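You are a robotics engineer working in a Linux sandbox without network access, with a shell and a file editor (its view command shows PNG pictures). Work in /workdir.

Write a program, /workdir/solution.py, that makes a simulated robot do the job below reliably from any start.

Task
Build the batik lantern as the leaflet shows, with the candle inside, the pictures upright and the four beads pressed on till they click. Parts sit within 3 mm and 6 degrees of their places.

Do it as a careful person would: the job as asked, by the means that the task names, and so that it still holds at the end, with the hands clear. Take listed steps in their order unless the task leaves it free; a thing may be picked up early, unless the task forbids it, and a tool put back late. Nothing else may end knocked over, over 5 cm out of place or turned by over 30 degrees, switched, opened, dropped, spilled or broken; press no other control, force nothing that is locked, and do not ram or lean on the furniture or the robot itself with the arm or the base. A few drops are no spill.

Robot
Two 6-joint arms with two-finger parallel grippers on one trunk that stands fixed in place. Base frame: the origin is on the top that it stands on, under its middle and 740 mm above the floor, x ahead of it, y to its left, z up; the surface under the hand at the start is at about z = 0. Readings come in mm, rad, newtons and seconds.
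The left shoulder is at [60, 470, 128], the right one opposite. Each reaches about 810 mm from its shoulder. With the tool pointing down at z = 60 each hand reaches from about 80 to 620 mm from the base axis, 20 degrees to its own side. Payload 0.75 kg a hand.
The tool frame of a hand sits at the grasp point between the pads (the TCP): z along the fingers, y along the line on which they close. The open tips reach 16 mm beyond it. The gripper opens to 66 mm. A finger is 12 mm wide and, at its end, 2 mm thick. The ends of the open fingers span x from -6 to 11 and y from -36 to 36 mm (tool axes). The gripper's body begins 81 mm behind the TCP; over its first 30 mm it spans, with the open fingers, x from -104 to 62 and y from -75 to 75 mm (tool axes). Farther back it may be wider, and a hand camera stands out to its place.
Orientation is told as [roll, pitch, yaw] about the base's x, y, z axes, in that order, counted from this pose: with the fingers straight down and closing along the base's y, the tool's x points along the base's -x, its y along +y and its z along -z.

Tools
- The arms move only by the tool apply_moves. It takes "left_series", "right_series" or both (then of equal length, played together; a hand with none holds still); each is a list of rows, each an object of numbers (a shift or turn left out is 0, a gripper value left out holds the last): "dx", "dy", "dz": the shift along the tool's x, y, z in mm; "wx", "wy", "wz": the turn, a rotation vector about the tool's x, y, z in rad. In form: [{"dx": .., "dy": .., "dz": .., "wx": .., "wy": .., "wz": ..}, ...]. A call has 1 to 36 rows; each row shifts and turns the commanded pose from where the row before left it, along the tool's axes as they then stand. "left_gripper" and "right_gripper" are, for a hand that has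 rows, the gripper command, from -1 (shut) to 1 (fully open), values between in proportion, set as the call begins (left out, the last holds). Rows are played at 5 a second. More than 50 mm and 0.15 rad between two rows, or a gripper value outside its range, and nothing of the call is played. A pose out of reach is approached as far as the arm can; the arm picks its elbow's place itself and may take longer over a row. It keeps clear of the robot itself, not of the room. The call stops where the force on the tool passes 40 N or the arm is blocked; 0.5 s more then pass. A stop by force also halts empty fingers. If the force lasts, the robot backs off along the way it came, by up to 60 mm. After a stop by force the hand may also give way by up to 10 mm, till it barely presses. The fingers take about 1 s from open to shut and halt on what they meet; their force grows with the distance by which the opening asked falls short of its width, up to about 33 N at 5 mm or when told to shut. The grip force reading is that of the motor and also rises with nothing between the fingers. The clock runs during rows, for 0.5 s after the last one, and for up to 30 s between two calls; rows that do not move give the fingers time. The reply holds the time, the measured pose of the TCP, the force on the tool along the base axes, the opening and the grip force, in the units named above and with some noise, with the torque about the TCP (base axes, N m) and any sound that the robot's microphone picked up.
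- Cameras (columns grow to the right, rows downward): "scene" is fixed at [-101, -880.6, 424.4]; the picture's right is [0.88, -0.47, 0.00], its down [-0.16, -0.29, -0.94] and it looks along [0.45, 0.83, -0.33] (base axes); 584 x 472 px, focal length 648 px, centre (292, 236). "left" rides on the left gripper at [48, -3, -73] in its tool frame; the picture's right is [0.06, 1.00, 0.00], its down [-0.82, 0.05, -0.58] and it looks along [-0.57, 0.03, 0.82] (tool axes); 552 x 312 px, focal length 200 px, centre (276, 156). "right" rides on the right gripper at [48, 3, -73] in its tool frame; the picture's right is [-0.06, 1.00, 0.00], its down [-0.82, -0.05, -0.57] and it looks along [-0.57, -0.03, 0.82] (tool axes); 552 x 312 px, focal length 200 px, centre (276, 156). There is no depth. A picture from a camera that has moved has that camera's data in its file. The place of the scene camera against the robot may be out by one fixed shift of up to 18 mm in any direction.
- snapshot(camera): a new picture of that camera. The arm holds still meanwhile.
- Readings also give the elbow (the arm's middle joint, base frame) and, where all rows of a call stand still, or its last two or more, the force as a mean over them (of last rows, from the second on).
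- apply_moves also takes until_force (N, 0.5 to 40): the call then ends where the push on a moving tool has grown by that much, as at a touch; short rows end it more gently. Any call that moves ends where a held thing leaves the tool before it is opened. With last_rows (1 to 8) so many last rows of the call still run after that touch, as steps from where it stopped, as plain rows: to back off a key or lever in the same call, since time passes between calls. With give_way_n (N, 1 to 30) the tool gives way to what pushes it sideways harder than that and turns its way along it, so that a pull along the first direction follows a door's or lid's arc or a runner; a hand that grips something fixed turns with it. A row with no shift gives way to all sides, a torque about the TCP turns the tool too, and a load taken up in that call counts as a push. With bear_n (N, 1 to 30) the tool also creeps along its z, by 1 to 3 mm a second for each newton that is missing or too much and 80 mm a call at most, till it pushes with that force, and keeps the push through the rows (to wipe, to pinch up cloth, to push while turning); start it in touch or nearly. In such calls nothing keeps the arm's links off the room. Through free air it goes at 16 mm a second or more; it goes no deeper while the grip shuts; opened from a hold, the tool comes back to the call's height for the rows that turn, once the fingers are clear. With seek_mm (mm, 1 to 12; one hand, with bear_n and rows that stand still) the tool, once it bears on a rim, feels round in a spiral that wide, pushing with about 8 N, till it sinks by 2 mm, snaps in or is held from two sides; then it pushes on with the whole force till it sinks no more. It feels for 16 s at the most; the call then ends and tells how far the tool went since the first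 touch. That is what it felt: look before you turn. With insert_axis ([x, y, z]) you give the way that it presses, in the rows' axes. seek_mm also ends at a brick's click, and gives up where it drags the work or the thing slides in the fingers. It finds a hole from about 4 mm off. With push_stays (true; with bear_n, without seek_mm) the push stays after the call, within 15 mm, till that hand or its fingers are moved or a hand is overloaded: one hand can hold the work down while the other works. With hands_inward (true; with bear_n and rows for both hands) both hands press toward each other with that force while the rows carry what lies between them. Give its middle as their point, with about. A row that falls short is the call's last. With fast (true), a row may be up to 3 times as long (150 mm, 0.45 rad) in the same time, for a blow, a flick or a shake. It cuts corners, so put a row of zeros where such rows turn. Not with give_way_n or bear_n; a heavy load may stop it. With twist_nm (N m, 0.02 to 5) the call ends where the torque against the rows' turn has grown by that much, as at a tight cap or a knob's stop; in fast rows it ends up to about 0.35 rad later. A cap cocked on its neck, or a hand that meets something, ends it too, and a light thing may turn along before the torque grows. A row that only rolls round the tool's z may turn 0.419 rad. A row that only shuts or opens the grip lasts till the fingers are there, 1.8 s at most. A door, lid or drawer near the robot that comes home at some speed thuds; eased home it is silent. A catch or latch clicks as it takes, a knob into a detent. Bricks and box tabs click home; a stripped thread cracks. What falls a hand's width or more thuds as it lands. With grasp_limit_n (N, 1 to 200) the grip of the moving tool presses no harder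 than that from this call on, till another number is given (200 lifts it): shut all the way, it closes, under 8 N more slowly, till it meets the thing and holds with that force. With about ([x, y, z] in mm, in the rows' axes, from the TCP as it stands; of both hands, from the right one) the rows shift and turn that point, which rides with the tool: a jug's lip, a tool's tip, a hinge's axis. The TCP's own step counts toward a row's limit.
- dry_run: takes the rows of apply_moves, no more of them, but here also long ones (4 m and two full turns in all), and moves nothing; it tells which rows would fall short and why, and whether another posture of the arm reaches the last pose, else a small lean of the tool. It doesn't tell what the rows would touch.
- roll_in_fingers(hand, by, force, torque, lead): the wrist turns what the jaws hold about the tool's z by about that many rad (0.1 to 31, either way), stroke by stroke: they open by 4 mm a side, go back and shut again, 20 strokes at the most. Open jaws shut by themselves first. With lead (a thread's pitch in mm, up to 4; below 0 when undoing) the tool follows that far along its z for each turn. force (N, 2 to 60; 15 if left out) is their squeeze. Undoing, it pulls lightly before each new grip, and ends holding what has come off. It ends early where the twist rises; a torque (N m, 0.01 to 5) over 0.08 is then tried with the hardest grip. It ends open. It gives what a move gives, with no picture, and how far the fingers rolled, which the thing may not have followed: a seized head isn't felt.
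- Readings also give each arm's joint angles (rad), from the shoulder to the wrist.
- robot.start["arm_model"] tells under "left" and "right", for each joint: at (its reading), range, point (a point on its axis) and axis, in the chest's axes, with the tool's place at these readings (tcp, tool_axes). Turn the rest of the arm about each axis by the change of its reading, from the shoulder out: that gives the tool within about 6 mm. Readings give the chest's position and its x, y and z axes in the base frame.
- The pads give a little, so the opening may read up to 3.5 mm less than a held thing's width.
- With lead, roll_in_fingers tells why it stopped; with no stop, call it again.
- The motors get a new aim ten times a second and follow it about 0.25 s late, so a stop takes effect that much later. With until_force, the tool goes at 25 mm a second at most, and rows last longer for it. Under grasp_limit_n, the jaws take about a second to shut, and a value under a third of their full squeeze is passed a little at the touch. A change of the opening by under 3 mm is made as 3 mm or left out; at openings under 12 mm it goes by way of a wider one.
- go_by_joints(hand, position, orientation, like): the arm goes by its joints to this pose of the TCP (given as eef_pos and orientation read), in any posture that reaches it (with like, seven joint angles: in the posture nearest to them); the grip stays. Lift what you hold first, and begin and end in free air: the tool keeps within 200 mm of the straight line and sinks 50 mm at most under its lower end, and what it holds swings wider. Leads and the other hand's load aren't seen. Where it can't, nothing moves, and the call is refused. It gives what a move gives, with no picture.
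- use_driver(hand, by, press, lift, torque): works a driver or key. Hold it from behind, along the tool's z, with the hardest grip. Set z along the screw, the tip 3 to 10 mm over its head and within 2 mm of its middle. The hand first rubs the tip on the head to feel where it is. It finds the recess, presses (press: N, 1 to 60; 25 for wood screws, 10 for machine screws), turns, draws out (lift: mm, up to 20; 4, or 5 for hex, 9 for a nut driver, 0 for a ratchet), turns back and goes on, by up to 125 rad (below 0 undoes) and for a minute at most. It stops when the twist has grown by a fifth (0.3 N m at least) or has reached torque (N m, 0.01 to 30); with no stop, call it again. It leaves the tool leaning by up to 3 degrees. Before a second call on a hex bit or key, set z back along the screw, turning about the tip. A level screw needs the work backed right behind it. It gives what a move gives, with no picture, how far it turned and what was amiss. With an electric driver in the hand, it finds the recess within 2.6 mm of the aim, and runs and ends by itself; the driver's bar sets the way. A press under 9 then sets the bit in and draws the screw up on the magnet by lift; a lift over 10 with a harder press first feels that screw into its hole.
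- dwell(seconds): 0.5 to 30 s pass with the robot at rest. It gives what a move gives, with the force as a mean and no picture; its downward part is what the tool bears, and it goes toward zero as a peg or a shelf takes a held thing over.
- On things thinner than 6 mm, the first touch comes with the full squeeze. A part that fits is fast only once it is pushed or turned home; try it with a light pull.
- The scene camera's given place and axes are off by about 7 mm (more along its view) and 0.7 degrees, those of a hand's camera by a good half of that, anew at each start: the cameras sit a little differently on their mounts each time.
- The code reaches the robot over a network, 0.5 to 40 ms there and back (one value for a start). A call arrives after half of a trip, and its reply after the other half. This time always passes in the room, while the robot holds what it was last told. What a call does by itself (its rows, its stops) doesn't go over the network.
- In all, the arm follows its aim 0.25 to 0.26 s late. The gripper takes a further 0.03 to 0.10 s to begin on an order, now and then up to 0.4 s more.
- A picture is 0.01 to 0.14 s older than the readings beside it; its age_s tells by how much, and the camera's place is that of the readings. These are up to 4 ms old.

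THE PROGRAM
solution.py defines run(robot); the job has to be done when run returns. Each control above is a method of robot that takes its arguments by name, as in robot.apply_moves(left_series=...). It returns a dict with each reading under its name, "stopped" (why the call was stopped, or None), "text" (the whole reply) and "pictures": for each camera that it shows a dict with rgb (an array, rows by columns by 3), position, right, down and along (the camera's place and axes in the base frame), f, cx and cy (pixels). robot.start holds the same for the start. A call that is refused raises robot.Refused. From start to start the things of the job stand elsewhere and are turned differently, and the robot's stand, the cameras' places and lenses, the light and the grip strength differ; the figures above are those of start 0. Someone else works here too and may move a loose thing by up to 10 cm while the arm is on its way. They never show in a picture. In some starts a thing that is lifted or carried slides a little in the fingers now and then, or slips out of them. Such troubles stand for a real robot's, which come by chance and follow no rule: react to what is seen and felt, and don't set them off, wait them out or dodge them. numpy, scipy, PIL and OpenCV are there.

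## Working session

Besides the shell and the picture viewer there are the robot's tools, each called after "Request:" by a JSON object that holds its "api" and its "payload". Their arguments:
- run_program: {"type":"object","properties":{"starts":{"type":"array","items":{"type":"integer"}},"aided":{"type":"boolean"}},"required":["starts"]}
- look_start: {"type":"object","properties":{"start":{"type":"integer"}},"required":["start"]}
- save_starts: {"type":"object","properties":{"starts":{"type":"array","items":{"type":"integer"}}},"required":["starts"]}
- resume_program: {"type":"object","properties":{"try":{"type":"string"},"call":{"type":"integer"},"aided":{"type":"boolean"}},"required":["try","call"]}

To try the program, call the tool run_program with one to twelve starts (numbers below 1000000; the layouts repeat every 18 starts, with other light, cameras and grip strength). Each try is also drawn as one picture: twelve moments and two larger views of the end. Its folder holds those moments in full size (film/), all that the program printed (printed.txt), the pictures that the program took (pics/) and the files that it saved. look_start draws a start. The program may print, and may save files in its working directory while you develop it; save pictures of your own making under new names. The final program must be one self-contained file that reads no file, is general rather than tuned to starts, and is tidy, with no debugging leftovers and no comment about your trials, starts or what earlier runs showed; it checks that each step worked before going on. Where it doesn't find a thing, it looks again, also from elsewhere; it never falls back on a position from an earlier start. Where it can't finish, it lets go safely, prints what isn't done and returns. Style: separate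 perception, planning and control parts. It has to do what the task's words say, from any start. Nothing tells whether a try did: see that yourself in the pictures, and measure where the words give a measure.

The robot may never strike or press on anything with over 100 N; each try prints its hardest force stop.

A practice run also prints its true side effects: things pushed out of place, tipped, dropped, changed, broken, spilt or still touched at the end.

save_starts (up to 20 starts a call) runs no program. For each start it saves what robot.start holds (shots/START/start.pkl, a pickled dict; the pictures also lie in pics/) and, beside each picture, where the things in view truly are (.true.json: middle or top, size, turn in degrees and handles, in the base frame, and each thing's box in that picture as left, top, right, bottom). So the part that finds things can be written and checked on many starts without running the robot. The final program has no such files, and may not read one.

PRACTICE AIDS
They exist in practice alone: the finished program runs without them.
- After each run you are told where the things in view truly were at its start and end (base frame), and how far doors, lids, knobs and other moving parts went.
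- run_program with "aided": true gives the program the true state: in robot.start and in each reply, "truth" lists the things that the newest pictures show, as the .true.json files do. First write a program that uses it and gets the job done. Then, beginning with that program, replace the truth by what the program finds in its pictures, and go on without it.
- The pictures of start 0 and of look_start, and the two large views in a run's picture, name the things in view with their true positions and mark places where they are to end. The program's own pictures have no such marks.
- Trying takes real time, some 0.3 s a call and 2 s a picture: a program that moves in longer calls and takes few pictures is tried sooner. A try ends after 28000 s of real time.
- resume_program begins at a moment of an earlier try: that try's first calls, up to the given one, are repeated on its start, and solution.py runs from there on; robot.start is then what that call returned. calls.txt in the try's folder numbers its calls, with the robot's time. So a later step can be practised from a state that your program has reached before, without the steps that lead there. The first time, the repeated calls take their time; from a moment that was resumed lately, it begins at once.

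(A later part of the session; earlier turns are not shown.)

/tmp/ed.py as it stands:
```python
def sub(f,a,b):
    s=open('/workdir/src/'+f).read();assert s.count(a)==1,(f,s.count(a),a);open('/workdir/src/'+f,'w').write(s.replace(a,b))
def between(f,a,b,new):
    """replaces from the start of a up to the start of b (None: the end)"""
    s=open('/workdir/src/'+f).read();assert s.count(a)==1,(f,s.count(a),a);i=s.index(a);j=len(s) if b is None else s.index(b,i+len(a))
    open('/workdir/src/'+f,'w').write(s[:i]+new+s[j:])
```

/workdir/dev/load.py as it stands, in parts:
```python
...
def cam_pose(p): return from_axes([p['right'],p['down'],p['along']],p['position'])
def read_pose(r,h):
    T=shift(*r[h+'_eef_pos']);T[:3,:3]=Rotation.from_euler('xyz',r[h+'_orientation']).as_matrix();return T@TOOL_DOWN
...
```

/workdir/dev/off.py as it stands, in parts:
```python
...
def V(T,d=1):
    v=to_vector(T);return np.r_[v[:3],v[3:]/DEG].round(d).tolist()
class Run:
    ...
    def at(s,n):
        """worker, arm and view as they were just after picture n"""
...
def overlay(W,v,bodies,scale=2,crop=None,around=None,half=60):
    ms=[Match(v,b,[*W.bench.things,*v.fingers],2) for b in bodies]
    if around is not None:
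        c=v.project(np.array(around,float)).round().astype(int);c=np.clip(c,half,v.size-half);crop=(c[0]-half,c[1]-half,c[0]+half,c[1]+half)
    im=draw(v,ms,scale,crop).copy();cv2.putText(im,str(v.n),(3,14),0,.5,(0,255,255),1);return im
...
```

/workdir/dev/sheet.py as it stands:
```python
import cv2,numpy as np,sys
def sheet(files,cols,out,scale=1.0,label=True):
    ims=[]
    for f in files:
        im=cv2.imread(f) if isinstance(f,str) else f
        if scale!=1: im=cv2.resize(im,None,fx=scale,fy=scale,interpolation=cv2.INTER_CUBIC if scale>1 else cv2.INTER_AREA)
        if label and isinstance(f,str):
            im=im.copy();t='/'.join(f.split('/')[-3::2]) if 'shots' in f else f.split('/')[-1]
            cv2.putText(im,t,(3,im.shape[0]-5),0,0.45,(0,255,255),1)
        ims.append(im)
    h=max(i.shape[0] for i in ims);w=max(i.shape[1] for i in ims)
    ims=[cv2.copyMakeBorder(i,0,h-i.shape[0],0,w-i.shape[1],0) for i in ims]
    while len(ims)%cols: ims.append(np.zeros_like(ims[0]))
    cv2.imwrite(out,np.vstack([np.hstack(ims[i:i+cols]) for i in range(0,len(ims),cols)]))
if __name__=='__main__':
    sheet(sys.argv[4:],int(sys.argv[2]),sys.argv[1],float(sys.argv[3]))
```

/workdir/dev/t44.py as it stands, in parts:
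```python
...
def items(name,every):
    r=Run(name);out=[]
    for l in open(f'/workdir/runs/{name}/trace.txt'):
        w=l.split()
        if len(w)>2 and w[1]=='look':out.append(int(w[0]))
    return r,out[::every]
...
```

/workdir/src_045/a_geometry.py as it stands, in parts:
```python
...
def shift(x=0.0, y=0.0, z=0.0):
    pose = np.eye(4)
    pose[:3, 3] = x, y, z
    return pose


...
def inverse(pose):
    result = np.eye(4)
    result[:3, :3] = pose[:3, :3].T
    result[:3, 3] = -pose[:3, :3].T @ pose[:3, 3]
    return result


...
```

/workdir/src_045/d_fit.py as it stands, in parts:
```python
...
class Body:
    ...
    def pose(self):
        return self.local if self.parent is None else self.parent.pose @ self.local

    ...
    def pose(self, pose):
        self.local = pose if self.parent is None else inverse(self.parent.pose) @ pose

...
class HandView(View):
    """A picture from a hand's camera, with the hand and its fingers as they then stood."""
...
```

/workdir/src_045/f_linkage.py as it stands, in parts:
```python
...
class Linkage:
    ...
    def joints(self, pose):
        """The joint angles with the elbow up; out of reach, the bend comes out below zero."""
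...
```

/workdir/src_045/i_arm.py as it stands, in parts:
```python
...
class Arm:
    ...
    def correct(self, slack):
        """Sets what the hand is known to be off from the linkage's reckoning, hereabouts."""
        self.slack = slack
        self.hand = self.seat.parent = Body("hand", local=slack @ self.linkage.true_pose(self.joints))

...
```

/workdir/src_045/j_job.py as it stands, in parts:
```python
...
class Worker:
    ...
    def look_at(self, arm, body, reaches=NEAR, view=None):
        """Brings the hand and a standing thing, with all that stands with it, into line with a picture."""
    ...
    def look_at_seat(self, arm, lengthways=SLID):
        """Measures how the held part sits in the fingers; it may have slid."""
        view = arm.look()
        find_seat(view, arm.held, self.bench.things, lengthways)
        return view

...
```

View /workdir/v/b130.png

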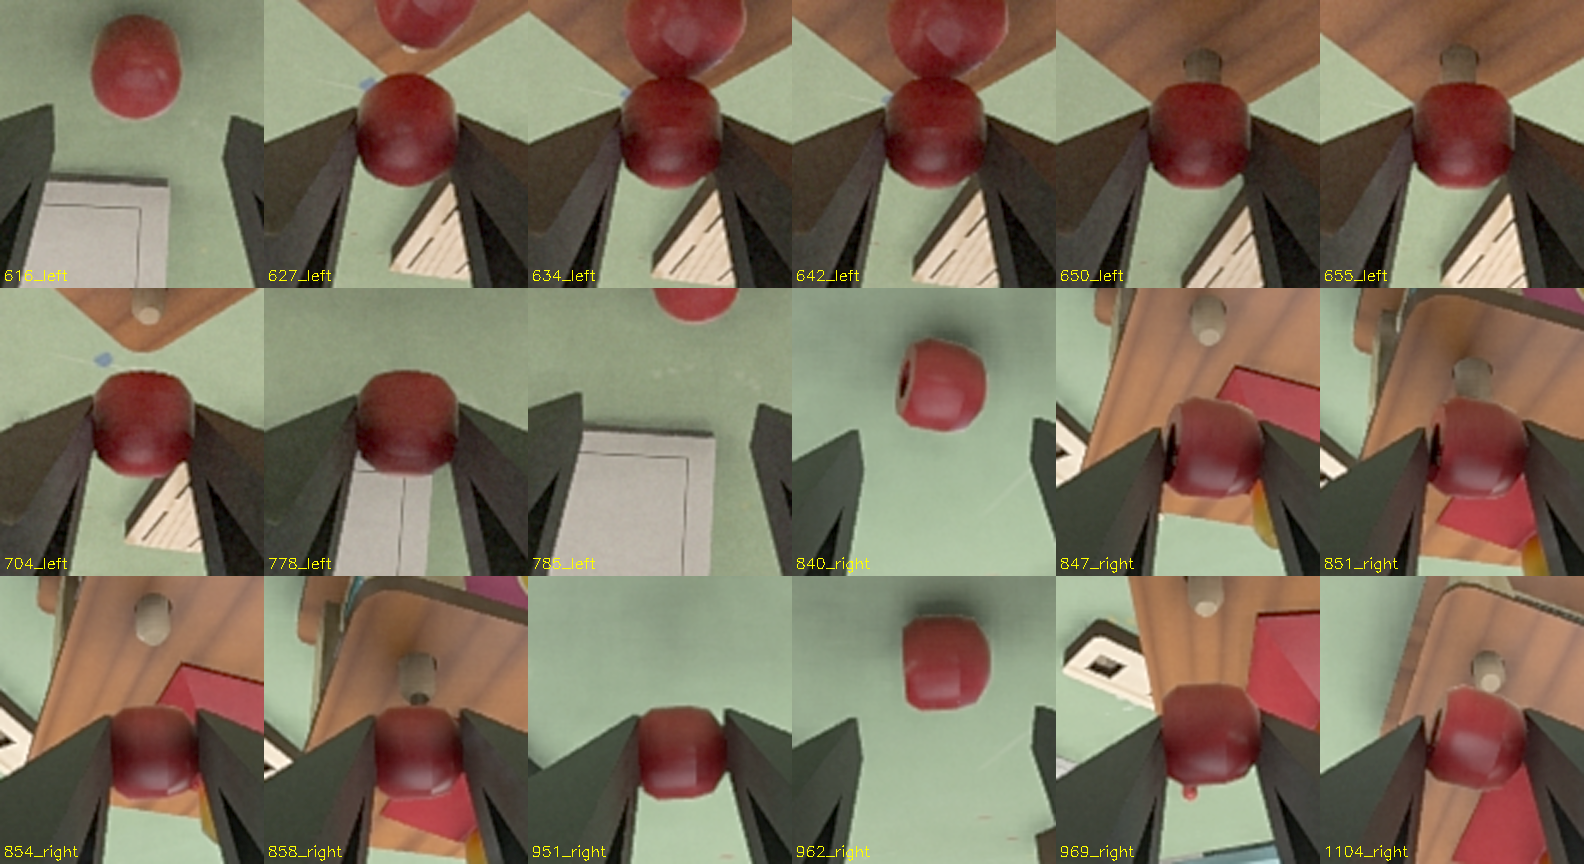

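```bash
cd /workdir && ls runs/045_start128/pics | grep png | sort -n | sed 's/.png//;s/_left/L/;s/_right/R/' | tr '\n' ' ' | cut -c1-2600; echo; grep -n -A16 "TAKE flower" runs/046_start128/trace.txt | cut -c1-420 | head -60
```

```text
000L 000R 000_scene 009L 010L 013L 015L 017L 020L 022L 024L 027L 029L 035R 036R 039R 041R 043R 046R 048R 050R 053R 055R 062L 065L 073L 083L 089R 091R 098R 106R 113L 115L 123L 127L 129L 132L 134L 143L 147L 150L 158L 165L 167L 169L 175L 177L 186L 190L 192L 199L 203L 206L 219L 222L 224L 233L 238L 244L 246L 251L 253L 255L 259L 262L 268L 275L 278L 280L 283L 286L 288L 293L 298L 301L 309L 313L 315L 321L 325L 334L 338R 340R 347R 352R 354R 358R 362R 368R 371R 373R 375R 380R 387R 389R 391R 395R 402R 407R 409R 411R 413R 415R 417R 419R 421R 425R 432R 436R 438R 440R 442R 444R 447R 449R 451R 455R 462R 464R 469R 475R 477R 482R 487R 491R 496R 498R 503R 511R 513R 515R 518R 521R 525R 532R 534R 537R 541R 547R 549R 551R 555R 557R 561R 566R 568R 573R 579R 583R 588R 592R 597R 601R 605R 611R 617R 621R 627R 632R 637R 640R 644R 650R 654R 668R 672R 677R 679R 683R 688R 693R 698R 700R 704R 709R 713R 718R 721R 725R 730R 734R 742R 746R 751R 755R 761R 765R 774R 778R 784R 786R 791R 796R 798R 802R 807R 811R 816R 820R 825R 829R 835R 839R 844R 848R 854R 859R 864R 866R 869R 871R 873R 877R 880R 882R 885R 888R 899R 901R 906R 908R 916R 919R 921R 927R 934R 936R 938R 942R 947R 949R 952R 954R 956R 961R 966R 968R 972R 977R 979R 982R 986R 992R 994R 1008R 1011R 1013R 1021R 1026R 1028R 1030R 1032R 1034R 1050R 1053R 1055R 1061R 1068R 1070R 1072R 1086R 1090R 1092R 1100R 1110R 1125R 1129L 1131L 1139L 1160L 1163L 1165L 1177L 1183L 1185L 1194L 1199R 1212L 1221L 1223L 1225L 1227L 1229L 1231L 1233L 1235L 1237L 1242R 1244R 1246R 1248R 1250R 1252R 1254R 1256R 1258R 1265L 1267L 1273L 1280L 1284R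 1286R 1297R 1301R 1303R 1311R 1314R 1326L 1328L 1334L 1339L 1349L 1352L 1354L 1360L 1366L 1375L 

82:241 TAKE flower pane right cost 0.5 tilt 5 [330.0, -248.0] -> [146.0, -78.0]
83-245     look flower pane q 0.88 0.96 n 386 moved [0.2, 0.3, -0.5, -0.0, -0.1, 0.1] err[-1, -1, 0] tilt0
84-247     look flower pane q 0.65 0.86 n 387 moved [-0.4, 0.3, 0.5, -0.0, -0.1, -0.2] err[-2, -2, 0] tilt0
85-252   taken [3.5, 0.0, 11.2, 0.0, -0.1, 0.0] 2.8
86-254     seat [3.3, 0.1, 11.4, -0.5, -1.2, -0.1] q 0.74 n 154 err[-3, -2, 1] tilt1
87-254     look base q 0.93 0.93 n 399 moved [-1.4, 0.9, 0.4, 0.2, 0.1, 0.2] err[-3, -1, 0] tilt0
88-259     seat [3.3, 0.1, 11.4, -0.5, -1.2, -0.1] q 0.72 n 154 err[-4, -3, 1] tilt1
89-259     look base q 0.94 0.94 n 440 moved [0.1, -0.4, 0.3, 0.0, -0.0, -0.1] err[-3, -1, 0] tilt0
90-262     seat [3.3, 0.1, 11.4, -0.5, -1.2, -0.1] q 0.74 n 154 err[-3, -2, 1] tilt1
91-262     look base q 0.94 0.94 n 442 moved [0.0, -0.0, -0.2, -0.0, -0.0, 0.1] err[-3, -1, 0] tilt0
92-262    aligned True 5 [-0.3, -0.2, 0.1, -0.2, -0.0, -0.2]
93-263    LOWER flower pane h 105.0 free 2.5 [(0.4, -2.4, 105.0, 14.2)]
94-266     seat [3.2, 0.2, 11.3, -0.6, -2.1, -0.1] q 0.76 n 156 err[-3, -3, 1] tilt0
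95-266     look base q 0.93 0.93 n 395 moved [-0.1, 1.0, 0.8, 0.1, -0.0, -0.2] err[-3, 0, 0] tilt0
96-274     seat [3.0, 0.2, 16.5, -0.5, -2.1, -0.0] q 0.70 n 149 err[-3, -2, 0] tilt1
97-274     look base q 0.91 0.91 n 441 moved [-0.2, -0.3, -0.4, 0.0, 0.1, 0.2] err[-3, 0, 0] tilt0
98-277     seat [3.0, 0.2, 16.5, -0.5, -2.1, -0.0] q 0.72 n 149 err[-3, -2, 1] tilt1
--
165:389 TAKE flower pane right cost 0.5 tilt 5 [379.0, -351.0] -> [205.0, -19.0]
166-392     look flower pane q 0.89 0.91 n 432 moved [-0.8, 0.5, -1.4, 0.2, -0.0, 0.2] err[-1, -2, 0] tilt0
167-394     look flower pane q 0.71 0.90 n 472 moved [-0.2, -0.5, 0.2, -0.1, -0.0, 0.1] err[-1, -2, 0] tilt0
168-402   taken [3.4, 0.0, 11.5, 0.0, -0.2, 0.0] 2.8
169-404     seat [3.5, -0.1, 17.4, -0.1, -0.4, -0.1] q 0.74 n 146 err[-3, -1, 1] tilt1
170-404     look base q 0.86 0.86 n 437 moved [-0.1, 0.3, -1.3, 0.2, 0.3, 0.0] err[-3, -1, 0] tilt0
171-410     seat [3.5, -0.0, 17.4, -0.1, -0.4, -0.1] q 0.77 n 146 err[-3, -2, 2] tilt0
172-410     look base q 0.83 0.83 n 368 moved [0.4, -0.2, 0.2, 0.1, -0.2, -0.0] err[-4, -1, 0] tilt0
173-410    aligned True 3 [-0.5, -0.2, -0.3, 0.1, -0.2, -0.2]
174-411    LOWER flower pane h 106.2 free 3.7 [(-0.5, -1.1, 106.2, 5.8)]
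175-414     seat [3.5, -0.0, 17.4, -0.1, -0.5, -0.1] q 0.73 n 146 err[-4, -2, 1] tilt0
176-414     look base q 0.83 0.83 n 389 moved [-0.4, 1.6, -0.6, 0.3, 0.3, -0.0] err[-3, -2, 0] tilt0
177-419     seat [3.5, -0.0, 17.4, -0.1, -0.5, -0.1] q 0.75 n 146 err[-3, -2, 1] tilt0
178-419     look base q 0.85 0.85 n 367 moved [0.1, -0.4, -0.2, -0.1, -0.1, 0.0] err[-3, -1, 0] tilt0
179-419    aligned True 2 [0.4, 0.3, 0.4, 0.2, -0.4, 0.2]
180-430    LOWER flower pane h 1.4 free 3.9 [(0.2, 1.3, 101.7, 3.5), (-0.3, 0.8, 95.5, 3.6), (-0.3, 0.3, 82.0, 2.9), (0.6, -0.4, 66.7, 2.5), (0.8, 0.1, 55.2, 2.8), (-0.7, 1.0, 40.9, 3.0), (-0.7, 0.2, 26.6, 2.8), (0.7, 0.1, 12.1, 2.9), (0.8, 1.0, 1.4, 6.7), (0.9, 0.7, 1.3, 5.3), (1.2, -1.4, 1.4, 14.1)]
181-434     look flower pane q 0.67 0.86 n 686 moved [0.8, 0.1, -0.1, 0.1, 0.1, -0.3] err[-4, -1, 0] tilt0
```

```bash
cd /workdir && P=runs/045_start128/pics; python dev/sheet.py v/a128.png 3 0.92 $P/347_right.png $P/352_right.png $P/362_right.png $P/368_right.png $P/375_right.png $P/387_right.png $P/421_right.png $P/462_right.png $P/496_right.png $P/511_right.png $P/561_right.png $P/566_right.png; for n in 347 352 354 358 362 368 371 373 375 380 387 389 391 395 402 407 409 411 413 415 417 419 421 425 432; do python -c "
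import json;j=json.load(open('$P/${n}_right.json'));print($n,j['position'],j['right'])"; done; sed -n 98,112p runs/046_start128/trace.txt | cut -c1-400
```

```text
347 [167.2, -131.9, 331.5] [-0.731, -0.6823, 0.0115]
352 [180.9, -114.9, 294.1] [-0.7281, -0.6853, 0.0152]
354 [180.8, -115.4, 292.1] [-0.7292, -0.6841, 0.0179]
358 [180.7, -115.0, 291.3] [-0.7285, -0.6848, 0.02]
362 [165.5, -131.5, 330.8] [-0.7223, -0.6911, 0.0244]
368 [180.5, -115.8, 292.4] [-0.7266, -0.6869, 0.0142]
371 [180.5, -114.9, 291.5] [-0.7292, -0.6841, 0.0188]
373 [180.9, -114.8, 293.2] [-0.7255, -0.688, 0.016]
375 [180.6, -116.4, 292.5] [-0.7271, -0.6864, 0.01]
380 [164.7, -131.9, 330.2] [-0.7237, -0.6898, 0.0202]
387 [180.7, -114.9, 291.6] [-0.7285, -0.6848, 0.0112]
389 [180.7, -115.9, 290.9] [-0.7287, -0.6847, 0.0127]
391 [180.9, -115.9, 293.0] [-0.7284, -0.6851, 0.0087]
395 [162.8, -132.2, 330.1] [-0.72, -0.6939, 0.0163]
402 [180.3, -115.6, 292.6] [-0.7304, -0.683, 0.0071]
407 [180.9, -116.5, 293.2] [-0.7288, -0.6846, 0.0077]
409 [181.2, -115.5, 291.2] [-0.7283, -0.6851, 0.0134]
411 [179.8, -115.6, 292.0] [-0.7275, -0.686, 0.0037]
413 [180.5, -115.0, 291.2] [-0.7281, -0.6854, 0.0108]
415 [180.5, -116.1, 292.4] [-0.7281, -0.6855, 0.0081]
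417 [179.9, -116.4, 293.0] [-0.7225, -0.6913, 0.0011]
419 [180.6, -116.8, 292.5] [-0.7239, -0.6898, 0.004]
421 [180.2, -115.1, 291.1] [-0.7283, -0.6851, 0.0073]
425 [162.8, -131.7, 330.6] [-0.7201, -0.6938, 0.0066]
432 [180.9, -115.1, 289.7] [-0.7285, -0.6851, 0.004]
277     seat [3.0, 0.2, 16.5, -0.5, -2.1, -0.0] q 0.72 n 149 err[-3, -2, 1] tilt1
277     look base q 0.94 0.94 n 459 moved [-0.0, -0.2, 0.4, 0.0, -0.0, -0.0] err[-3, 0, 0] tilt0
279     seat [3.0, 0.2, 16.5, -0.6, -2.1, -0.0] q 0.74 n 149 err[-3, -2, 0] tilt1
279     look base q 0.94 0.94 n 457 moved [-0.1, 0.3, -0.1, 0.1, 0.1, -0.0] err[-3, 0, 0] tilt0
281     seat [3.0, 0.2, 16.5, -0.6, -2.1, -0.0] q 0.76 n 149 err[-3, -3, 1] tilt0
281     look base q 0.93 0.93 n 447 moved [-0.1, -0.4, -0.2, -0.1, 0.0, 0.0] err[-3, 0, 0] tilt0
281    aligned True 12 [0.4, 0.4, -1.0, 0.3, 0.0, -0.2]
282    LOWER flower pane h 105.9 free 2.9 [(1.1, -0.2, 105.9, 8.1)]
285     seat [2.9, 0.2, 16.9, -0.7, -2.7, -0.0] q 0.75 n 149 err[-3, -2, 1] tilt0
285     look base q 0.93 0.93 n 417 moved [-0.4, 1.1, 0.7, 0.2, 0.1, -0.1] err[-3, 0, 0] tilt0
290     seat [2.9, 0.2, 16.9, -0.7, -2.7, -0.1] q 0.73 n 149 err[-3, -3, 1] tilt1
290     look base q 0.93 0.93 n 463 moved [0.3, -0.4, -0.1, -0.0, 0.0, -0.0] err[-3, 0, 0] tilt0
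290    aligned True 2 [0.4, -0.3, 0.2, -0.1, -0.3, 0.2]
291    LOWER flower pane h 105.3 free 2.9 [(0.1, -0.9, 105.3, 5.4)]
294     seat [2.9, 0.2, 16.9, -0.7, -2.7, -0.0] q 0.73 n 149 err[-3, -3, 1] tilt1
```

View /workdir/v/a128.png

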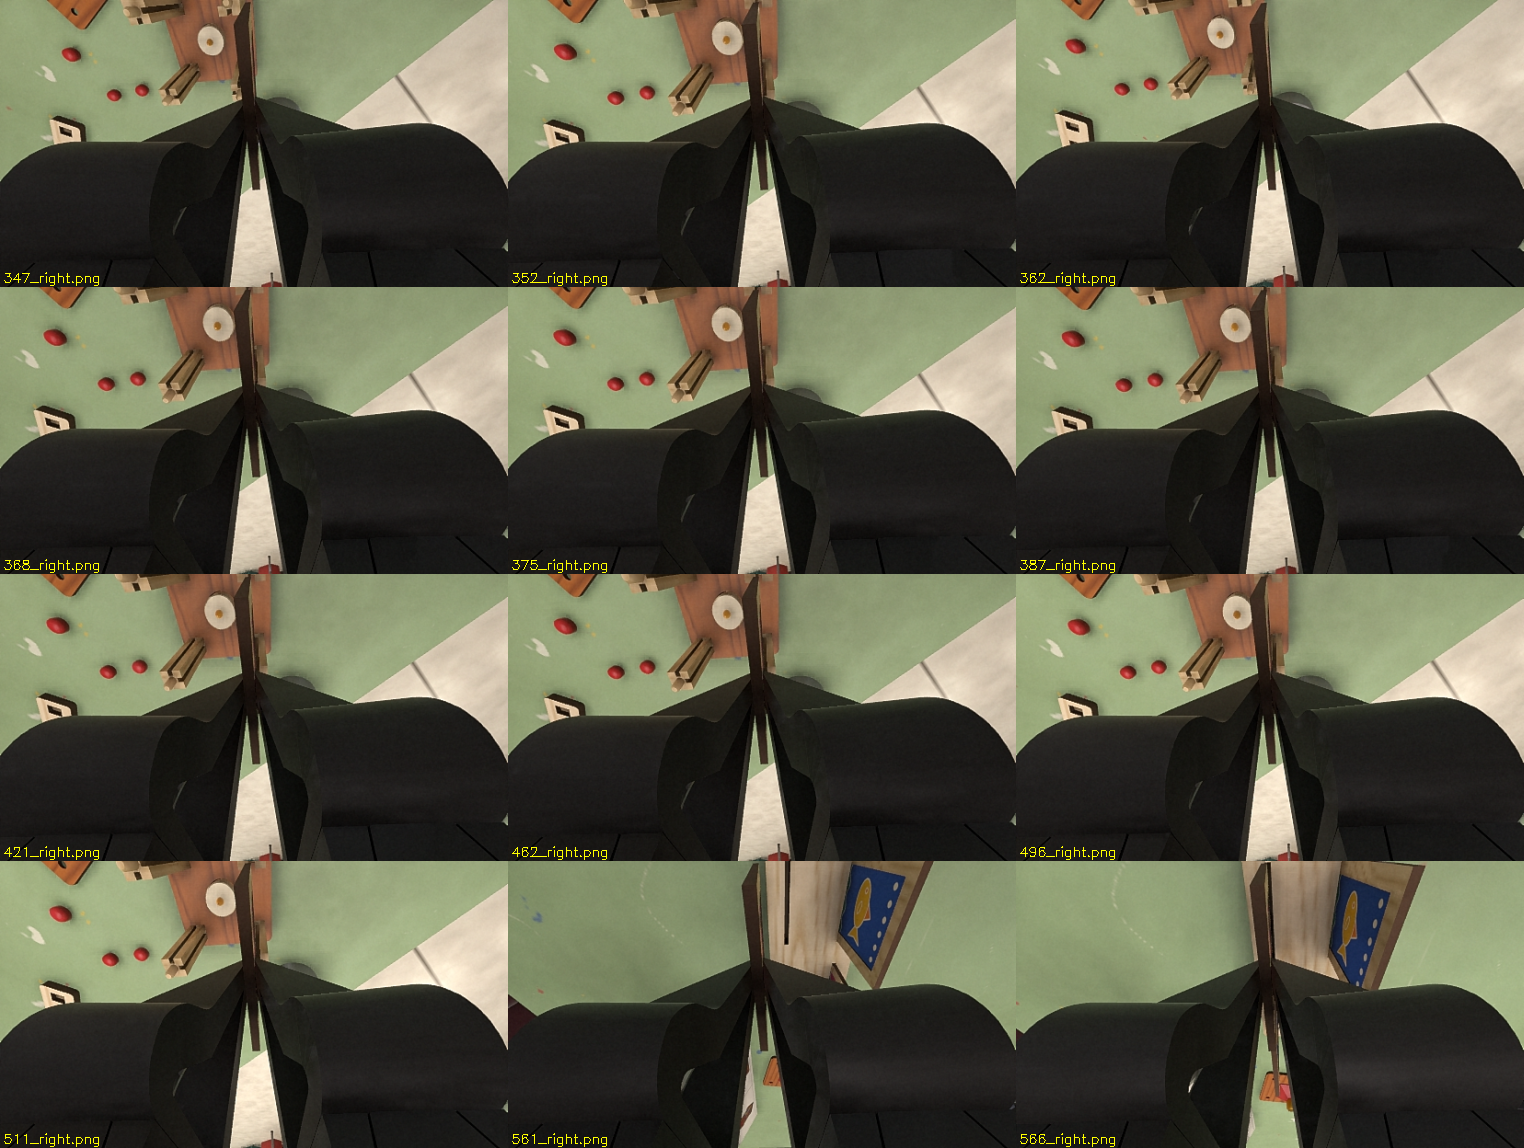

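```bash
cd /workdir && grep -E "TAKE|LOWER|aligned|TROUBLE" runs/046_start128/trace.txt | sed -n 18,70p | cut -c1-200; python - <<'E'
import glob,re,collections
c=collections.Counter();rows=[]
for f in sorted(glob.glob('/workdir/runs/04[01346]_*/trace.txt')+glob.glob('/workdir/runs/03[89]_*/trace.txt')):
    cur=None
    for l in open(f):
        if ' TAKE ' in l:
            if cur:rows.append(cur)
            cur=[f.split('/')[-2],l.split()[2]+(' pane' if 'pane' in l else ''),0,0,l.split()[0]]
        elif cur and 'LOWER' in l:cur[2]+=1
        elif cur and 'aligned False' in l:cur[3]+=1
    if cur:rows.append(cur)
for r in rows:c[(r[1].split()[-1],r[2])]+=1
print(sorted(c.items()))
print([r for r in rows if r[2]+r[3]>=3])
E
```

```text
233    aligned True 10 [0.1, 0.3, 1.2, -0.0, -0.0, 0.2]
237    LOWER post h 0.2 free 2.5 [(0.7, 1.0, 11.9, 2.4), (0.2, 0.3, 5.7, 2.6), (0.6, 0.9, 2.1, 2.8), (0.8, 1.1, 0.2, 7.2)]
241 TAKE flower pane right cost 0.5 tilt 5 [330.0, -248.0] -> [146.0, -78.0]
262    aligned True 5 [-0.3, -0.2, 0.1, -0.2, -0.0, -0.2]
263    LOWER flower pane h 105.0 free 2.5 [(0.4, -2.4, 105.0, 14.2)]
281    aligned True 12 [0.4, 0.4, -1.0, 0.3, 0.0, -0.2]
282    LOWER flower pane h 105.9 free 2.9 [(1.1, -0.2, 105.9, 8.1)]
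290    aligned True 2 [0.4, -0.3, 0.2, -0.1, -0.3, 0.2]
291    LOWER flower pane h 105.3 free 2.9 [(0.1, -0.9, 105.3, 5.4)]
299    aligned True 2 [-0.4, -0.1, -0.1, 0.1, 0.1, -0.2]
300    LOWER flower pane h 105.3 free 3.1 [(-0.0, -1.0, 105.3, 5.3)]
308    aligned True 2 [-0.3, -0.0, -0.1, 0.0, 0.1, -0.2]
309    LOWER flower pane h 105.0 free 2.8 [(0.6, -0.7, 105.0, 5.0)]
319    aligned True 4 [-0.2, 0.3, 1.3, 0.0, -0.1, -0.0]
321    LOWER flower pane h 104.8 free 3.0 [(0.1, -0.7, 105.1, 3.1), (0.8, -2.3, 104.8, 14.3)]
335    aligned True 7 [-0.1, -0.2, -0.1, -0.1, 0.1, -0.1]
336    LOWER flower pane h 103.4 free 2.8 [(0.2, -3.5, 103.4, 12.3)]
339 TROUBLE REGRIP [2.3, 0.2, 16.9, -1.0, -6.0, -0.1]
344    LOWER flower pane h -0.4 free 2.5 [(1.6, -0.4, 3.8, 2.4), (1.9, -0.7, -0.4, 8.8)]
366    aligned True 6 [0.1, 0.1, -0.5, 0.0, 0.0, 0.1]
367    LOWER flower pane h 104.3 free 3.0 [(1.7, -2.3, 104.3, 13.2)]
375    aligned True 2 [0.1, -0.0, 0.0, 0.2, 0.1, -0.3]
385    LOWER flower pane h -0.2 free 2.8 [(-0.5, 0.1, 101.4, 2.6), (0.0, -0.0, 95.0, 2.6), (0.2, 0.6, 81.2, 3.0), (-0.3, 0.7, 67.8, 2.2), (0.7, 0.6, 53.0, 3.0), (-0.3, 0.0, 41.3, 2.8), (0.6, -0.0, 25.
389 TAKE flower pane right cost 0.5 tilt 5 [379.0, -351.0] -> [205.0, -19.0]
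410    aligned True 3 [-0.5, -0.2, -0.3, 0.1, -0.2, -0.2]
411    LOWER flower pane h 106.2 free 3.7 [(-0.5, -1.1, 106.2, 5.8)]
419    aligned True 2 [0.4, 0.3, 0.4, 0.2, -0.4, 0.2]
430    LOWER flower pane h 1.4 free 3.9 [(0.2, 1.3, 101.7, 3.5), (-0.3, 0.8, 95.5, 3.6), (-0.3, 0.3, 82.0, 2.9), (0.6, -0.4, 66.7, 2.5), (0.8, 0.1, 55.2, 2.8), (-0.7, 1.0, 40.9, 3.0), (-0.7, 0.2, 26.6
434 TAKE fish pane right cost 0.5 tilt 5 [384.0, -252.0] -> [204.0, -79.0]
455    aligned True 6 [0.3, 0.3, 1.5, 0.2, -0.3, -0.1]
465    LOWER fish pane h 1.3 free 2.5 [(0.4, 0.3, 104.0, 2.8), (0.3, 0.4, 97.1, 2.6), (0.0, 0.5, 83.2, 2.0), (0.5, 0.3, 69.4, 2.8), (0.4, 0.2, 56.2, 2.6), (0.4, 0.4, 42.5, 2.7), (-0.4, 0.4, 27.3, 2.9)
469 TAKE fish pane right cost 0.5 tilt 5 [325.0, -349.0] -> [148.0, -18.0]
487    aligned True 2 [0.3, -0.1, -1.2, -0.1, -0.2, 0.1]
498    LOWER fish pane h 1.4 free 3.4 [(-0.4, 0.8, 101.1, 3.0), (-0.3, 1.1, 95.2, 2.5), (-0.1, 1.5, 81.7, 2.6), (0.7, -0.8, 66.7, 2.9), (0.4, -0.7, 53.2, 2.9), (0.1, -0.3, 37.6, 2.5), (-0.1, -0.2, 24.
502 TAKE roof left cost 0.4 tilt 10 [376.0, -1.0] -> [177.0, -48.0]
519    aligned True 1 [0.1, -0.3, -0.5, -0.1, -0.1, 0.0]
525    LOWER roof h 0.2 free 2.7 [(0.1, -0.1, 13.0, 2.4), (0.3, 0.1, 6.7, 1.9), (0.7, 0.7, 3.2, 2.3), (0.3, 0.2, 0.3, 2.4), (0.6, 0.7, -0.0, 6.8), (1.0, 0.7, 0.2, 11.8)]
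529 TAKE bead left cost 1.0 tilt 0 [135.0, 168.0] -> [118.0, -47.0]
544    aligned True 2 [0.1, 0.4, 0.6, -0.0, 0.1, 0.3]
547    LOWER bead h 0.1 free 2.9 [(0.4, 0.3, 7.6, 3.1), (-0.2, 0.0, 1.5, 2.5), (0.5, 1.1, 0.1, 10.2)]
561 TAKE bead left cost 1.6 tilt 24 [232.0, 106.0] -> [178.0, -108.0]
578    aligned True 3 [0.0, 0.5, -0.7, -0.1, 0.2, 0.1]
583    LOWER bead h 0.1 free 2.5 [(0.1, 0.3, 8.7, 3.0), (-0.1, -0.1, 3.3, 1.0), (-0.2, -0.3, 1.7, 1.4), (0.3, -0.4, 1.4, 1.4), (2.3, -0.5, 0.1, 8.3)]
601 TAKE bead left cost 1.3 tilt 12 [340.0, 119.0] -> [236.0, -49.0]
622    aligned True 2 [0.4, -0.2, 0.2, -0.0, -0.1, 0.5]
626    LOWER bead h 0.8 free 2.6 [(0.4, -0.2, 8.0, 2.5), (0.5, -0.0, 2.2, 2.2), (0.2, 0.1, 1.4, 3.3), (1.4, -1.2, 0.8, 12.2)]
650 TAKE bead left cost 1.0 tilt 0 [268.0, 149.0] -> [178.0, 11.0]
666    aligned True 2 [0.1, 0.4, 1.8, -0.1, 0.1, -0.2]
670    LOWER bead h -1.0 free 2.5 [(0.1, 0.6, 10.7, 1.8), (0.2, 0.5, 2.2, 2.5), (-0.0, 0.6, 1.8, 2.6), (1.1, 0.8, -1.0, 11.4)]
[(('base', 0), 2), (('base', 1), 33), (('bead', 0), 4), (('bead', 1), 150), (('bead', 2), 1), (('candle', 0), 1), (('candle', 1), 37), (('candle', 2), 2), (('pane', 0), 6), (('pane', 1), 104), (('pane', 2), 20), (('pane', 3), 6), (('pane', 6), 1), (('pane', 10), 1), (('post', 0), 7), (('post', 1), 144), (('post', 2), 13), (('roof', 0), 2), (('roof', 1), 38), (('roof', 2), 3), (('roof', 4), 1)]
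[['038_start16', 'post', 2, 1, '115'], ['039_start11', 'flower pane', 6, 4, '353'], ['039_start11', 'flower pane', 3, 2, '507'], ['040_start11', 'flower pane', 3, 1, '369'], ['040_start11', 'flower pane', 2, 1, '463'], ['040_start17', 'flower pane', 3, 1, '281'], ['040_start26', 'flower pane', 2, 1, '243'], ['040_start26', 'flower pane', 2, 2, '298'], ['040_start26', 'fish pane', 1, 4, '399'], ['040_start35', 'post', 2, 1, '181'], ['040_start39', 'flower pane', 3, 1, '236'], ['040_start5', 'flower pane', 3, 0, '221'], ['041_start20', 'flower pane', 3, 1, '277'], ['041_start27', 'post', 1, 2, '111'], ['041_start27', 'post', 1, 2, '250'], ['041_start35', 'roof', 4, 0, '365'], ['044_start115', 'post', 1, 2, '189'], ['046_start128', 'flower pane', 10, 0, '241']]
```

```bash
cd /workdir && cat > dev/t65.py <<'E'
import glob,re,collections,ast,numpy as np
D=collections.defaultdict(list)
for f in sorted(glob.glob('/workdir/runs/04[01346]_*/trace.txt')+glob.glob('/workdir/runs/03[89]_*/trace.txt')):
    al=None
    for l in open(f):
        if 'aligned True' in l:al=ast.literal_eval(l[l.index('['):]);cnt=int(l.split()[3])
        elif 'LOWER' in l and al:
            m=re.search(r'LOWER (.*) h (\S+) free (\S+) (.*)',l);k=m[1].split()[-1];tr=ast.literal_eval(m[4].replace('np.float64',''))
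            D[k].append((f.split('/')[-2],l.split()[0],float(m[2]),float(m[3]),al,tr,cnt));al=None
for k,rim in(('pane',104.5),('post',12),('bead',10),('candle',12),('roof',16)):
    ok=[d for d in D[k] if d[2]<max(5.5,rim/2)];no=[d for d in D[k] if d[2]>=max(5.5,rim/2)]
    s=np.array([np.subtract(d[5][0][:2],d[4][:2]) for d in ok]);p=np.array([d[5][0][:2] for d in ok])
    s2=np.array([np.subtract(d[5][1][:2],d[5][0][:2]) for d in ok if len(d[5])>2])
    print(k,len(ok),len(no),'stray sd',s.std(0).round(2),'2nd step',s2.std(0).round(2),'pos sd',p.std(0).round(2),'max',np.abs(p).max(0),'align calls',np.mean([d[6] for d in D[k]]).round(1),'h sd',np.std([d[4][2] for d in D[k]]).round(2))
    if k in('pane','post'):
        for d in no:print('    ',d[0],d[1],d[3],d[4][:3],d[5][-2:])
E
python dev/t65.py
```

```text
pane 131 18 stray sd [0.58 0.59] 2nd step [0.64 0.54] pos sd [0.68 0.64] max [1.9 1.9] align calls 5.2 h sd 0.85
     039_start11 407 2.9 [-0.2, 0.2, -1.3] [(1.5, 2.8, 101.5, 9.8)]
     040_start11 432 2.9 [-0.1, 0.2, -0.1] [(1.4, 1.7, 105.0, 3.9), (3.0, 3.4, 104.4, 10.3)]
     040_start17 346 3.1 [-0.6, 0.2, -1.3] [(1.3, 2.8, 105.1, 14.1)]
     040_start5 259 2.5 [-0.1, 0.1, 0.9] [(1.4, -2.3, 105.1, 8.2)]
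     041_start20 303 2.8 [0.2, -0.2, 0.3] [(2.4, -1.4, 105.0, 11.2)]
     041_start20 321 2.5 [-0.2, -0.4, 1.0] [(1.1, -1.9, 105.1, 3.5), (1.1, -2.2, 105.1, 4.6)]
     041_start24 253 2.5 [0.3, -0.2, -0.7] [(1.4, -1.4, 104.7, 14.1)]
     041_start26 466 3.1 [0.2, 0.3, -0.0] [(0.4, 1.3, 104.8, 4.2), (0.1, 1.1, 105.2, 6.5)]
     044_start102 293 2.5 [-0.4, 0.1, -0.5] [(0.5, -1.7, 103.3, 5.4), (0.9, -1.9, 103.2, 9.8)]
     046_start128 263 2.5 [-0.3, -0.2, 0.1] [(0.4, -2.4, 105.0, 14.2)]
     046_start128 282 2.9 [0.4, 0.4, -1.0] [(1.1, -0.2, 105.9, 8.1)]
     046_start128 291 2.9 [0.4, -0.3, 0.2] [(0.1, -0.9, 105.3, 5.4)]
     046_start128 300 3.1 [-0.4, -0.1, -0.1] [(-0.0, -1.0, 105.3, 5.3)]
     046_start128 309 2.8 [-0.3, -0.0, -0.1] [(0.6, -0.7, 105.0, 5.0)]
     046_start128 321 3.0 [-0.2, 0.3, 1.3] [(0.1, -0.7, 105.1, 3.1), (0.8, -2.3, 104.8, 14.3)]
     046_start128 336 2.8 [-0.1, -0.2, -0.1] [(0.2, -3.5, 103.4, 12.3)]
     046_start128 367 3.0 [0.1, 0.1, -0.5] [(1.7, -2.3, 104.3, 13.2)]
     046_start128 411 3.7 [-0.5, -0.2, -0.3] [(-0.5, -1.1, 106.2, 5.8)]
post 157 13 stray sd [0.57 0.52] 2nd step [0.57 0.57] pos sd [0.61 0.57] max [2.  1.6] align calls 5.7 h sd 0.84
     038_start16 146 2.5 [0.2, 0.2, 0.5] [(0.4, 2.6, 11.8, 6.2), (0.7, 1.5, 12.0, 9.9)]
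     040_start17 209 2.5 [0.5, 0.5, -0.6] [(-0.3, 3.1, 12.3, 11.0)]
     040_start17 261 2.5 [-0.0, -0.4, -0.0] [(0.2, -1.8, 12.0, 6.9), (1.7, -1.3, 12.0, 15.0)]
     040_start35 207 2.5 [-0.2, -0.1, 0.3] [(-1.2, -0.7, 12.1, 7.7)]
     040_start39 125 2.5 [-0.2, -0.4, 0.9] [(-0.8, -0.3, 10.8, 6.2), (1.2, -0.9, 10.3, 14.1)]
     041_start26 213 2.5 [-0.1, 0.1, 1.1] [(3.4, 0.5, 13.8, 1.8), (2.9, 0.3, 12.1, 10.8)]
     041_start39 120 2.5 [0.3, -0.6, -0.7] [(1.3, -1.0, 10.5, 6.0), (1.1, -0.8, 10.2, 7.1)]
     041_start39 234 2.5 [0.5, -0.2, -0.3] [(1.4, 1.4, 12.2, 6.9), (1.6, 1.6, 12.2, 9.8)]
     043_start102 140 2.5 [0.1, 0.2, 0.1] [(-0.2, 0.2, 11.9, 13.3)]
     043_start102 224 2.5 [0.5, -0.4, 2.0] [(1.3, -0.6, 11.8, 7.1)]
     044_start102 139 2.5 [0.3, 0.1, 0.2] [(-0.4, -0.3, 12.0, 15.1)]
     044_start102 187 2.5 [0.6, 0.1, 1.7] [(0.4, -0.9, 11.0, 11.0)]
     044_start113 165 2.5 [0.3, 0.3, 1.9] [(-1.5, 1.0, 12.0, 10.9)]
bead 128 1 stray sd [0.56 0.45] 2nd step [0.55 0.57] pos sd [0.56 0.54] max [1.6 1.4] align calls 4.1 h sd 0.91
candle 39 2 stray sd [0.82 0.46] 2nd step [0.81 0.51] pos sd [0.73 0.53] max [1.8 1.5] align calls 5.0 h sd 0.77
roof 32 6 stray sd [0.54 0.46] 2nd step [0.65 0.63] pos sd [0.51 0.55] max [1.4 1.4] align calls 2.9 h sd 0.85
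```

```bash
cd /workdir/dev && cat > t66.py <<'E'
from off import *
import json
r=Run('046_start130')
W,a,v=r.at(421)
nominal=inverse(read_pose(r.L[0][2],'right'))@cam_pose(r.L[0][2]['pictures']['right'])
print('046 seat',V(a.seat.local));ims=[overlay(W,v,[a.held],6,around=a.held.place+9*UP,half=35)]
base=W.bench.one('base');place=base.pose@min(STEPS['bead'],key=lambda p:gap(base.pose@p,a.held.pose)[0])
print('046 offset',V(inverse(place)@a.held.pose)[:3], 'hand x in place axes',(inverse(place)@a.pose)[:3,0])
for z in (12,13,13.7):
  W,a,v=r.at(415);base=W.bench.one('base');a.seat.local=shift(3.8,0,z)
  base.local=shift(1.7,-0.5,0)@base.local
  for n in (515,519):
    j=json.load(open(f'../runs/045_start130/pics/{n}_right.json'));j['rgb']=cv2.imread(f'../runs/045_start130/pics/{n}_right.png')[...,::-1]
    a.joints=a.linkage.joints(cam_pose(j)@inverse(nominal));a.correct(a.slack)
    v=HandView(j,a.linkage,a.joints,a.hand,a.mount,18.9);v.n=n;a.look=lambda:v
    if n==515:W.look_at_seat(a)
    if z==13:ims.append(overlay(W,v,[a.held],6,around=a.held.place+9*UP,half=35))
    W.look_at(a,base,WIDE,v)
    place=base.pose@min(STEPS['bead'],key=lambda p:gap(base.pose@p,a.held.pose)[0])
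    print(z,n,'seat',V(a.seat.local)[:3],'offset',V(inverse(place)@a.held.pose)[:3])
sheet(ims,3,'/workdir/v/a.png')
E
OMP_NUM_THREADS=1 python t66.py
```

```text
046 seat [5.5, 0.0, 13.7, -0.0, 0.1, 0.0]
046 offset [-0.3, -0.4, 12.9] hand x in place axes [ 0.39 -0.92  0.  ]
12 515 seat [5.8, -0.2, 12.0] offset [-0.1, -2.7, 39.3]
12 519 seat [5.8, -0.2, 12.0] offset [0.1, 0.5, 12.0]
13 515 seat [5.2, -0.2, 13.0] offset [-0.4, -2.1, 38.3]
13 519 seat [5.2, -0.2, 13.0] offset [-0.2, 1.1, 11.0]
13.7 515 seat [4.7, -0.1, 13.7] offset [-0.7, -1.7, 37.6]
13.7 519 seat [4.7, -0.1, 13.7] offset [-0.5, 1.5, 10.2]
```

View /workdir/v/a.png

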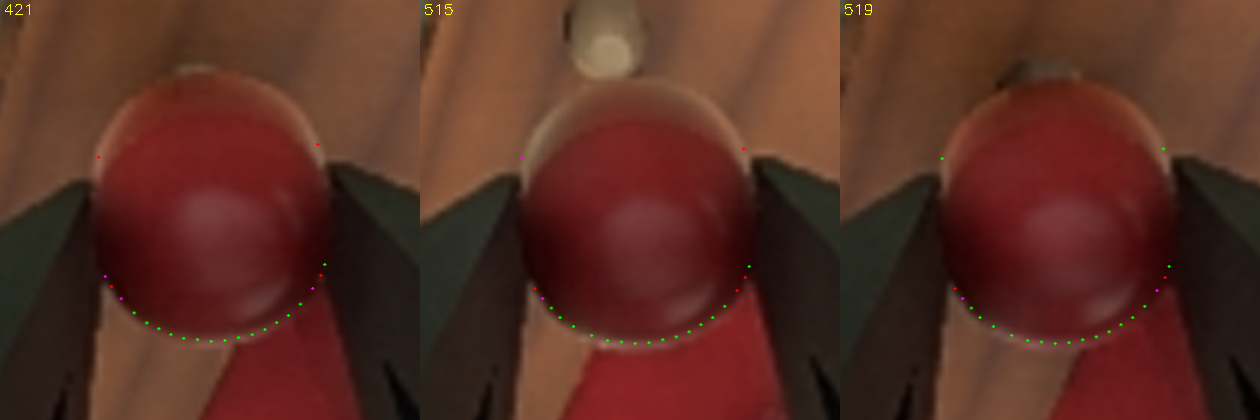

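```bash
cd /workdir && cat > dev/t67.py <<'E'
import glob,re,collections,ast,pickle,numpy as np
D=collections.defaultdict(list);Z=collections.defaultdict(list)
for f in sorted(glob.glob('/workdir/runs/04[0146]_*/trace.txt')):
    L=pickle.load(open(f.replace('trace.txt','log.pkl'),'rb'));al=None
    for l in open(f):
        if 'aligned True' in l:al=int(l.split()[0])
        elif 'LOWER' in l and al:
            m=re.search(r'LOWER (.*) h (\S+) free (\S+) (.*)',l);k=m[1].split()[-1];tr=ast.literal_eval(m[4].replace('np.float64',''))
            i=al
            while L[i][0]!='apply_moves':i-=1
            side=[x for x in L[i][1] if x.endswith('series')][0][:-7];p=L[i][2][side+'_mean force'][2]
            D[k].append((round(p-float(m[3]),1),f.split('/')[-2],al,float(m[2])));al=None
            rim={'pane':104.5,'bead':10}.get(k)
            if rim and float(m[2])<5.5:Z[k]+=[(round(t[3]-float(m[3]),1),round(t[2]-rim,1)) for t in tr if t[2]>rim-4]
for k in D:print(k,len(D[k]),sorted(D[k])[-5:])
for k in Z:print(k,len(Z[k]),sorted(Z[k])[-10:])
E
python dev/t67.py
```

```text
candle 30 [(-0.5, '044_start121', 93, 0.2), (-0.3, '041_start35', 102, -0.2), (-0.2, '041_start26', 182, 0.0), (-0.1, '040_start5', 97, -0.2), (-0.1, '044_start116', 111, -1.0)]
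post 123 [(0.0, '040_start26', 144, 0.0), (-0.0, '041_start35', 206, 0.0), (0.0, '041_start39', 240, 0.1), (0.0, '044_start112', 216, 0.1), (0.1, '041_start39', 118, 10.2)]
pane 129 [(0.3, '046_start128', 375, -0.2), (0.4, '044_start102', 291, 103.2), (0.5, '041_start20', 387, 0.2), (0.5, '044_start113', 331, 0.4), (1.1, '040_start17', 405, 0.1)]
roof 34 [(-0.4, '041_start27', 558, -1.4), (-0.4, '044_start117', 357, -0.8), (-0.3, '041_start35', 403, 15.9), (-0.1, '041_start20', 496, 0.2), (-0.1, '041_start5', 369, 11.2)]
bead 113 [(0.3, '046_start128', 544, 0.1), (0.5, '041_start27', 701, 0.9), (0.5, '044_start116', 553, 0.3), (0.5, '044_start117', 517, 0.9), (0.6, '044_start122', 578, -0.2)]
pane 110 [(0.2, -1.9), (0.2, -1.8), (0.3, -3.5), (0.3, -3.4), (0.3, -1.4), (0.3, -0.5), (0.4, -3.2), (0.6, -3.0), (0.6, -2.4), (1.0, -1.1)]
bead 111 [(0.3, 0.4), (0.4, -2.6), (0.4, -2.3), (0.5, -3.2), (0.5, -3.2), (0.5, -1.9), (0.5, -1.3), (0.5, -1.3), (0.5, -1.3), (0.6, -2.2)]
```

```bash
cd /workdir && cat runs/0{2[5-9],3*,4*}_*/printed.txt | grep -E "Trouble|Stopped" | sort | uniq -c | sort -rn; ls -d runs/0{2[5-9],3*,4*}_* | wc -l; cat dev/ed.py
```

```text
     15 Trouble: the bead is not where it was.
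     13 Trouble: the base is not where it was.
     11 Trouble: no fish pane was found.
      9 Trouble: the post's grooves face another way than it seemed from afar.
      8 Trouble: the fingers did not close on the candle.
      7 Trouble: there is no free way for the arm.
      7 Trouble: no hand can bring the bead to its place.
      6 Trouble: the left arm did not get there: None.
      6 Trouble: the base slipped out of the fingers.
      5 Trouble: the roof slipped out of the fingers.
      5 Trouble: the candle is not where it was.
      5 Trouble: the bead did not click.
      4 Trouble: the flower pane did not go into its place.
      4 Trouble: the candle did not stay where it was put.
      4 Trouble: the bead did not go into its place.
      3 Trouble: the fingers did not close on the bead.
      2 Trouble: the roof is not where it was.
      2 Trouble: the fish pane slipped out of the fingers.
      2 Stopped: the left arm did not get there: None.
      2 Stopped: the fingers did not close on the candle.
      2 Stopped: the base is not where it was.
      2 Stopped: no hand can bring the bead to its place.
      2 Stopped: no fish pane was found.
      1 Trouble: the right hand did not get down to the roof.
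      1 Trouble: the left hand did not get down to the candle.
      1 Trouble: the left hand did not get down to the bead.
      1 Trouble: the fish pane did not stay where it was put.
      1 Trouble: the bead did not stay where it was put.
      1 Stopped: there is no free way for the arm.
      1 Stopped: the flower pane did not go into its place.
      1 Stopped: the fish pane did not go into its place.
      1 Stopped: the candle did not stay where it was put.
      1 Stopped: the bead did not go into its place.
129
def path(f):return '/workdir/src/'+f+('' if f.endswith('.py') else '.py')
def sub(f,a,b):
    s=open(path(f)).read();assert s.count(a)==1,(f,s.count(a),a);open(path(f),'w').write(s.replace(a,b))
def between(f,a,b,new):
    """replaces from the start of a up to the start of b (None: the end)"""
    s=open(path(f)).read();assert s.count(a)==1,(f,s.count(a),a);i=s.index(a);j=len(s) if b is None else s.index(b,i+len(a))
    open(path(f),'w').write(s[:i]+new+s[j:])
```

```bash
cd /workdir && grep -l "pane slipped" runs/*/printed.txt; for f in $(grep -l "slipped" runs/0{3,4}*/trace.txt); do echo "== $f"; grep -B3 "TROUBLE.*slipped" $f | cut -c1-150 | tail -4; done 2>/dev/null | head -70
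```

```text
runs/042_start102/printed.txt
runs/043_start102/printed.txt
== runs/034_start32/trace.txt
72     look base q 0.99 0.99 n 422 moved [0.1, 0.1, -0.4, 0.1, -0.1, -0.1] err[7, 3, 0] tilt0
77   taken [4.0, 0.0, 11.7, 0.0, -0.1, 0.0] 42.0
78 STOPPED stopped in row 12 (right hand): the held thing left the tool; the commanded pose is now the measured one
78 TROUBLE load.Lost: the base slipped out of the fingers
== runs/035_start19/trace.txt
354     look roof q 0.92 0.92 n 378 moved [1.4, 0.6, 0.1, 0.3, -0.0, -0.1] err[-1, 4, 0] tilt0
356     look roof q 0.93 0.93 n 395 moved [0.0, -0.2, 0.3, -0.1, -0.0, 0.0] err[-1, 4, 0] tilt0
360 STOPPED stopped in row 7 (right hand): the held thing left the tool; the commanded pose is now the measured one
360 TROUBLE load.Lost: the roof slipped out of the fingers
== runs/035_start26/trace.txt
515     look roof q 0.95 0.95 n 390 moved [-0.4, -2.0, -0.7, 0.0, 0.1, -0.2] err[-1, 1, 0] tilt0
517     look roof q 0.91 0.91 n 408 moved [-0.1, -0.2, -0.0, -0.1, 0.0, -0.1] err[-1, 1, 0] tilt0
524 STOPPED stopped in row 7 (right hand): the held thing left the tool; the commanded pose is now the measured one
524 TROUBLE load.Lost: the roof slipped out of the fingers
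== runs/037_start39/trace.txt
112     look base q 0.99 0.99 n 395 moved [0.2, 1.9, 1.7, 0.3, 0.1, 0.2] err[2, 2, 0] tilt0
114     look base q 0.99 0.99 n 406 moved [-0.2, -0.2, -0.2, 0.0, -0.0, 0.0] err[2, 2, 0] tilt0
119 STOPPED stopped in row 9 (right hand): the held thing left the tool; the commanded pose is now the measured one
119 TROUBLE load.Lost: the base slipped out of the fingers
== runs/038_start5/trace.txt
52     look roof q 0.96 0.96 n 391 moved [0.4, 0.4, -1.0, 0.2, 0.2, 0.0] err[4, 1, 0] tilt0
54     look roof q 0.95 0.95 n 402 moved [-0.4, -0.2, 0.2, -0.0, 0.1, 0.1] err[4, 2, 0] tilt0
58 STOPPED stopped in row 10 (left hand): the held thing left the tool; the commanded pose is now the measured one
58 TROUBLE load.Lost: the roof slipped out of the fingers
== runs/043_start102/trace.txt
480 TROUBLE REGRIP [10.7, -1.0, 51.6, -0.5, 24.1, 1.2]
483     look pane rack q 0.94 0.94 n 95 moved [-0.0, -1.3, -0.2, 0.0, 0.0, 0.2] err[-6, 1, 0] tilt0
488    LOWER fish pane h -8.3 free 2.5 [(0.7, -0.9, 4.2, 2.6), (1.4, -0.7, -1.7, 2.6), (1.3, -0.9, -4.6, 3.1), (1.5, -0.4, -8.3, 2.9)]
494 TROUBLE the fish pane slipped out of the fingers.
== runs/044_start120/trace.txt
363     look roof q 0.95 0.95 n 421 moved [0.3, -0.5, 0.0, -0.1, 0.1, 0.0] err[-5, -1, 0] tilt0
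367   taken [3.9, 0.0, 11.5, 0.0, -0.1, 0.0] 18.8
368 STOPPED stopped in row 4 (right hand): the held thing left the tool; the commanded pose is now the measured one
368 TROUBLE the roof slipped out of the fingers.
```

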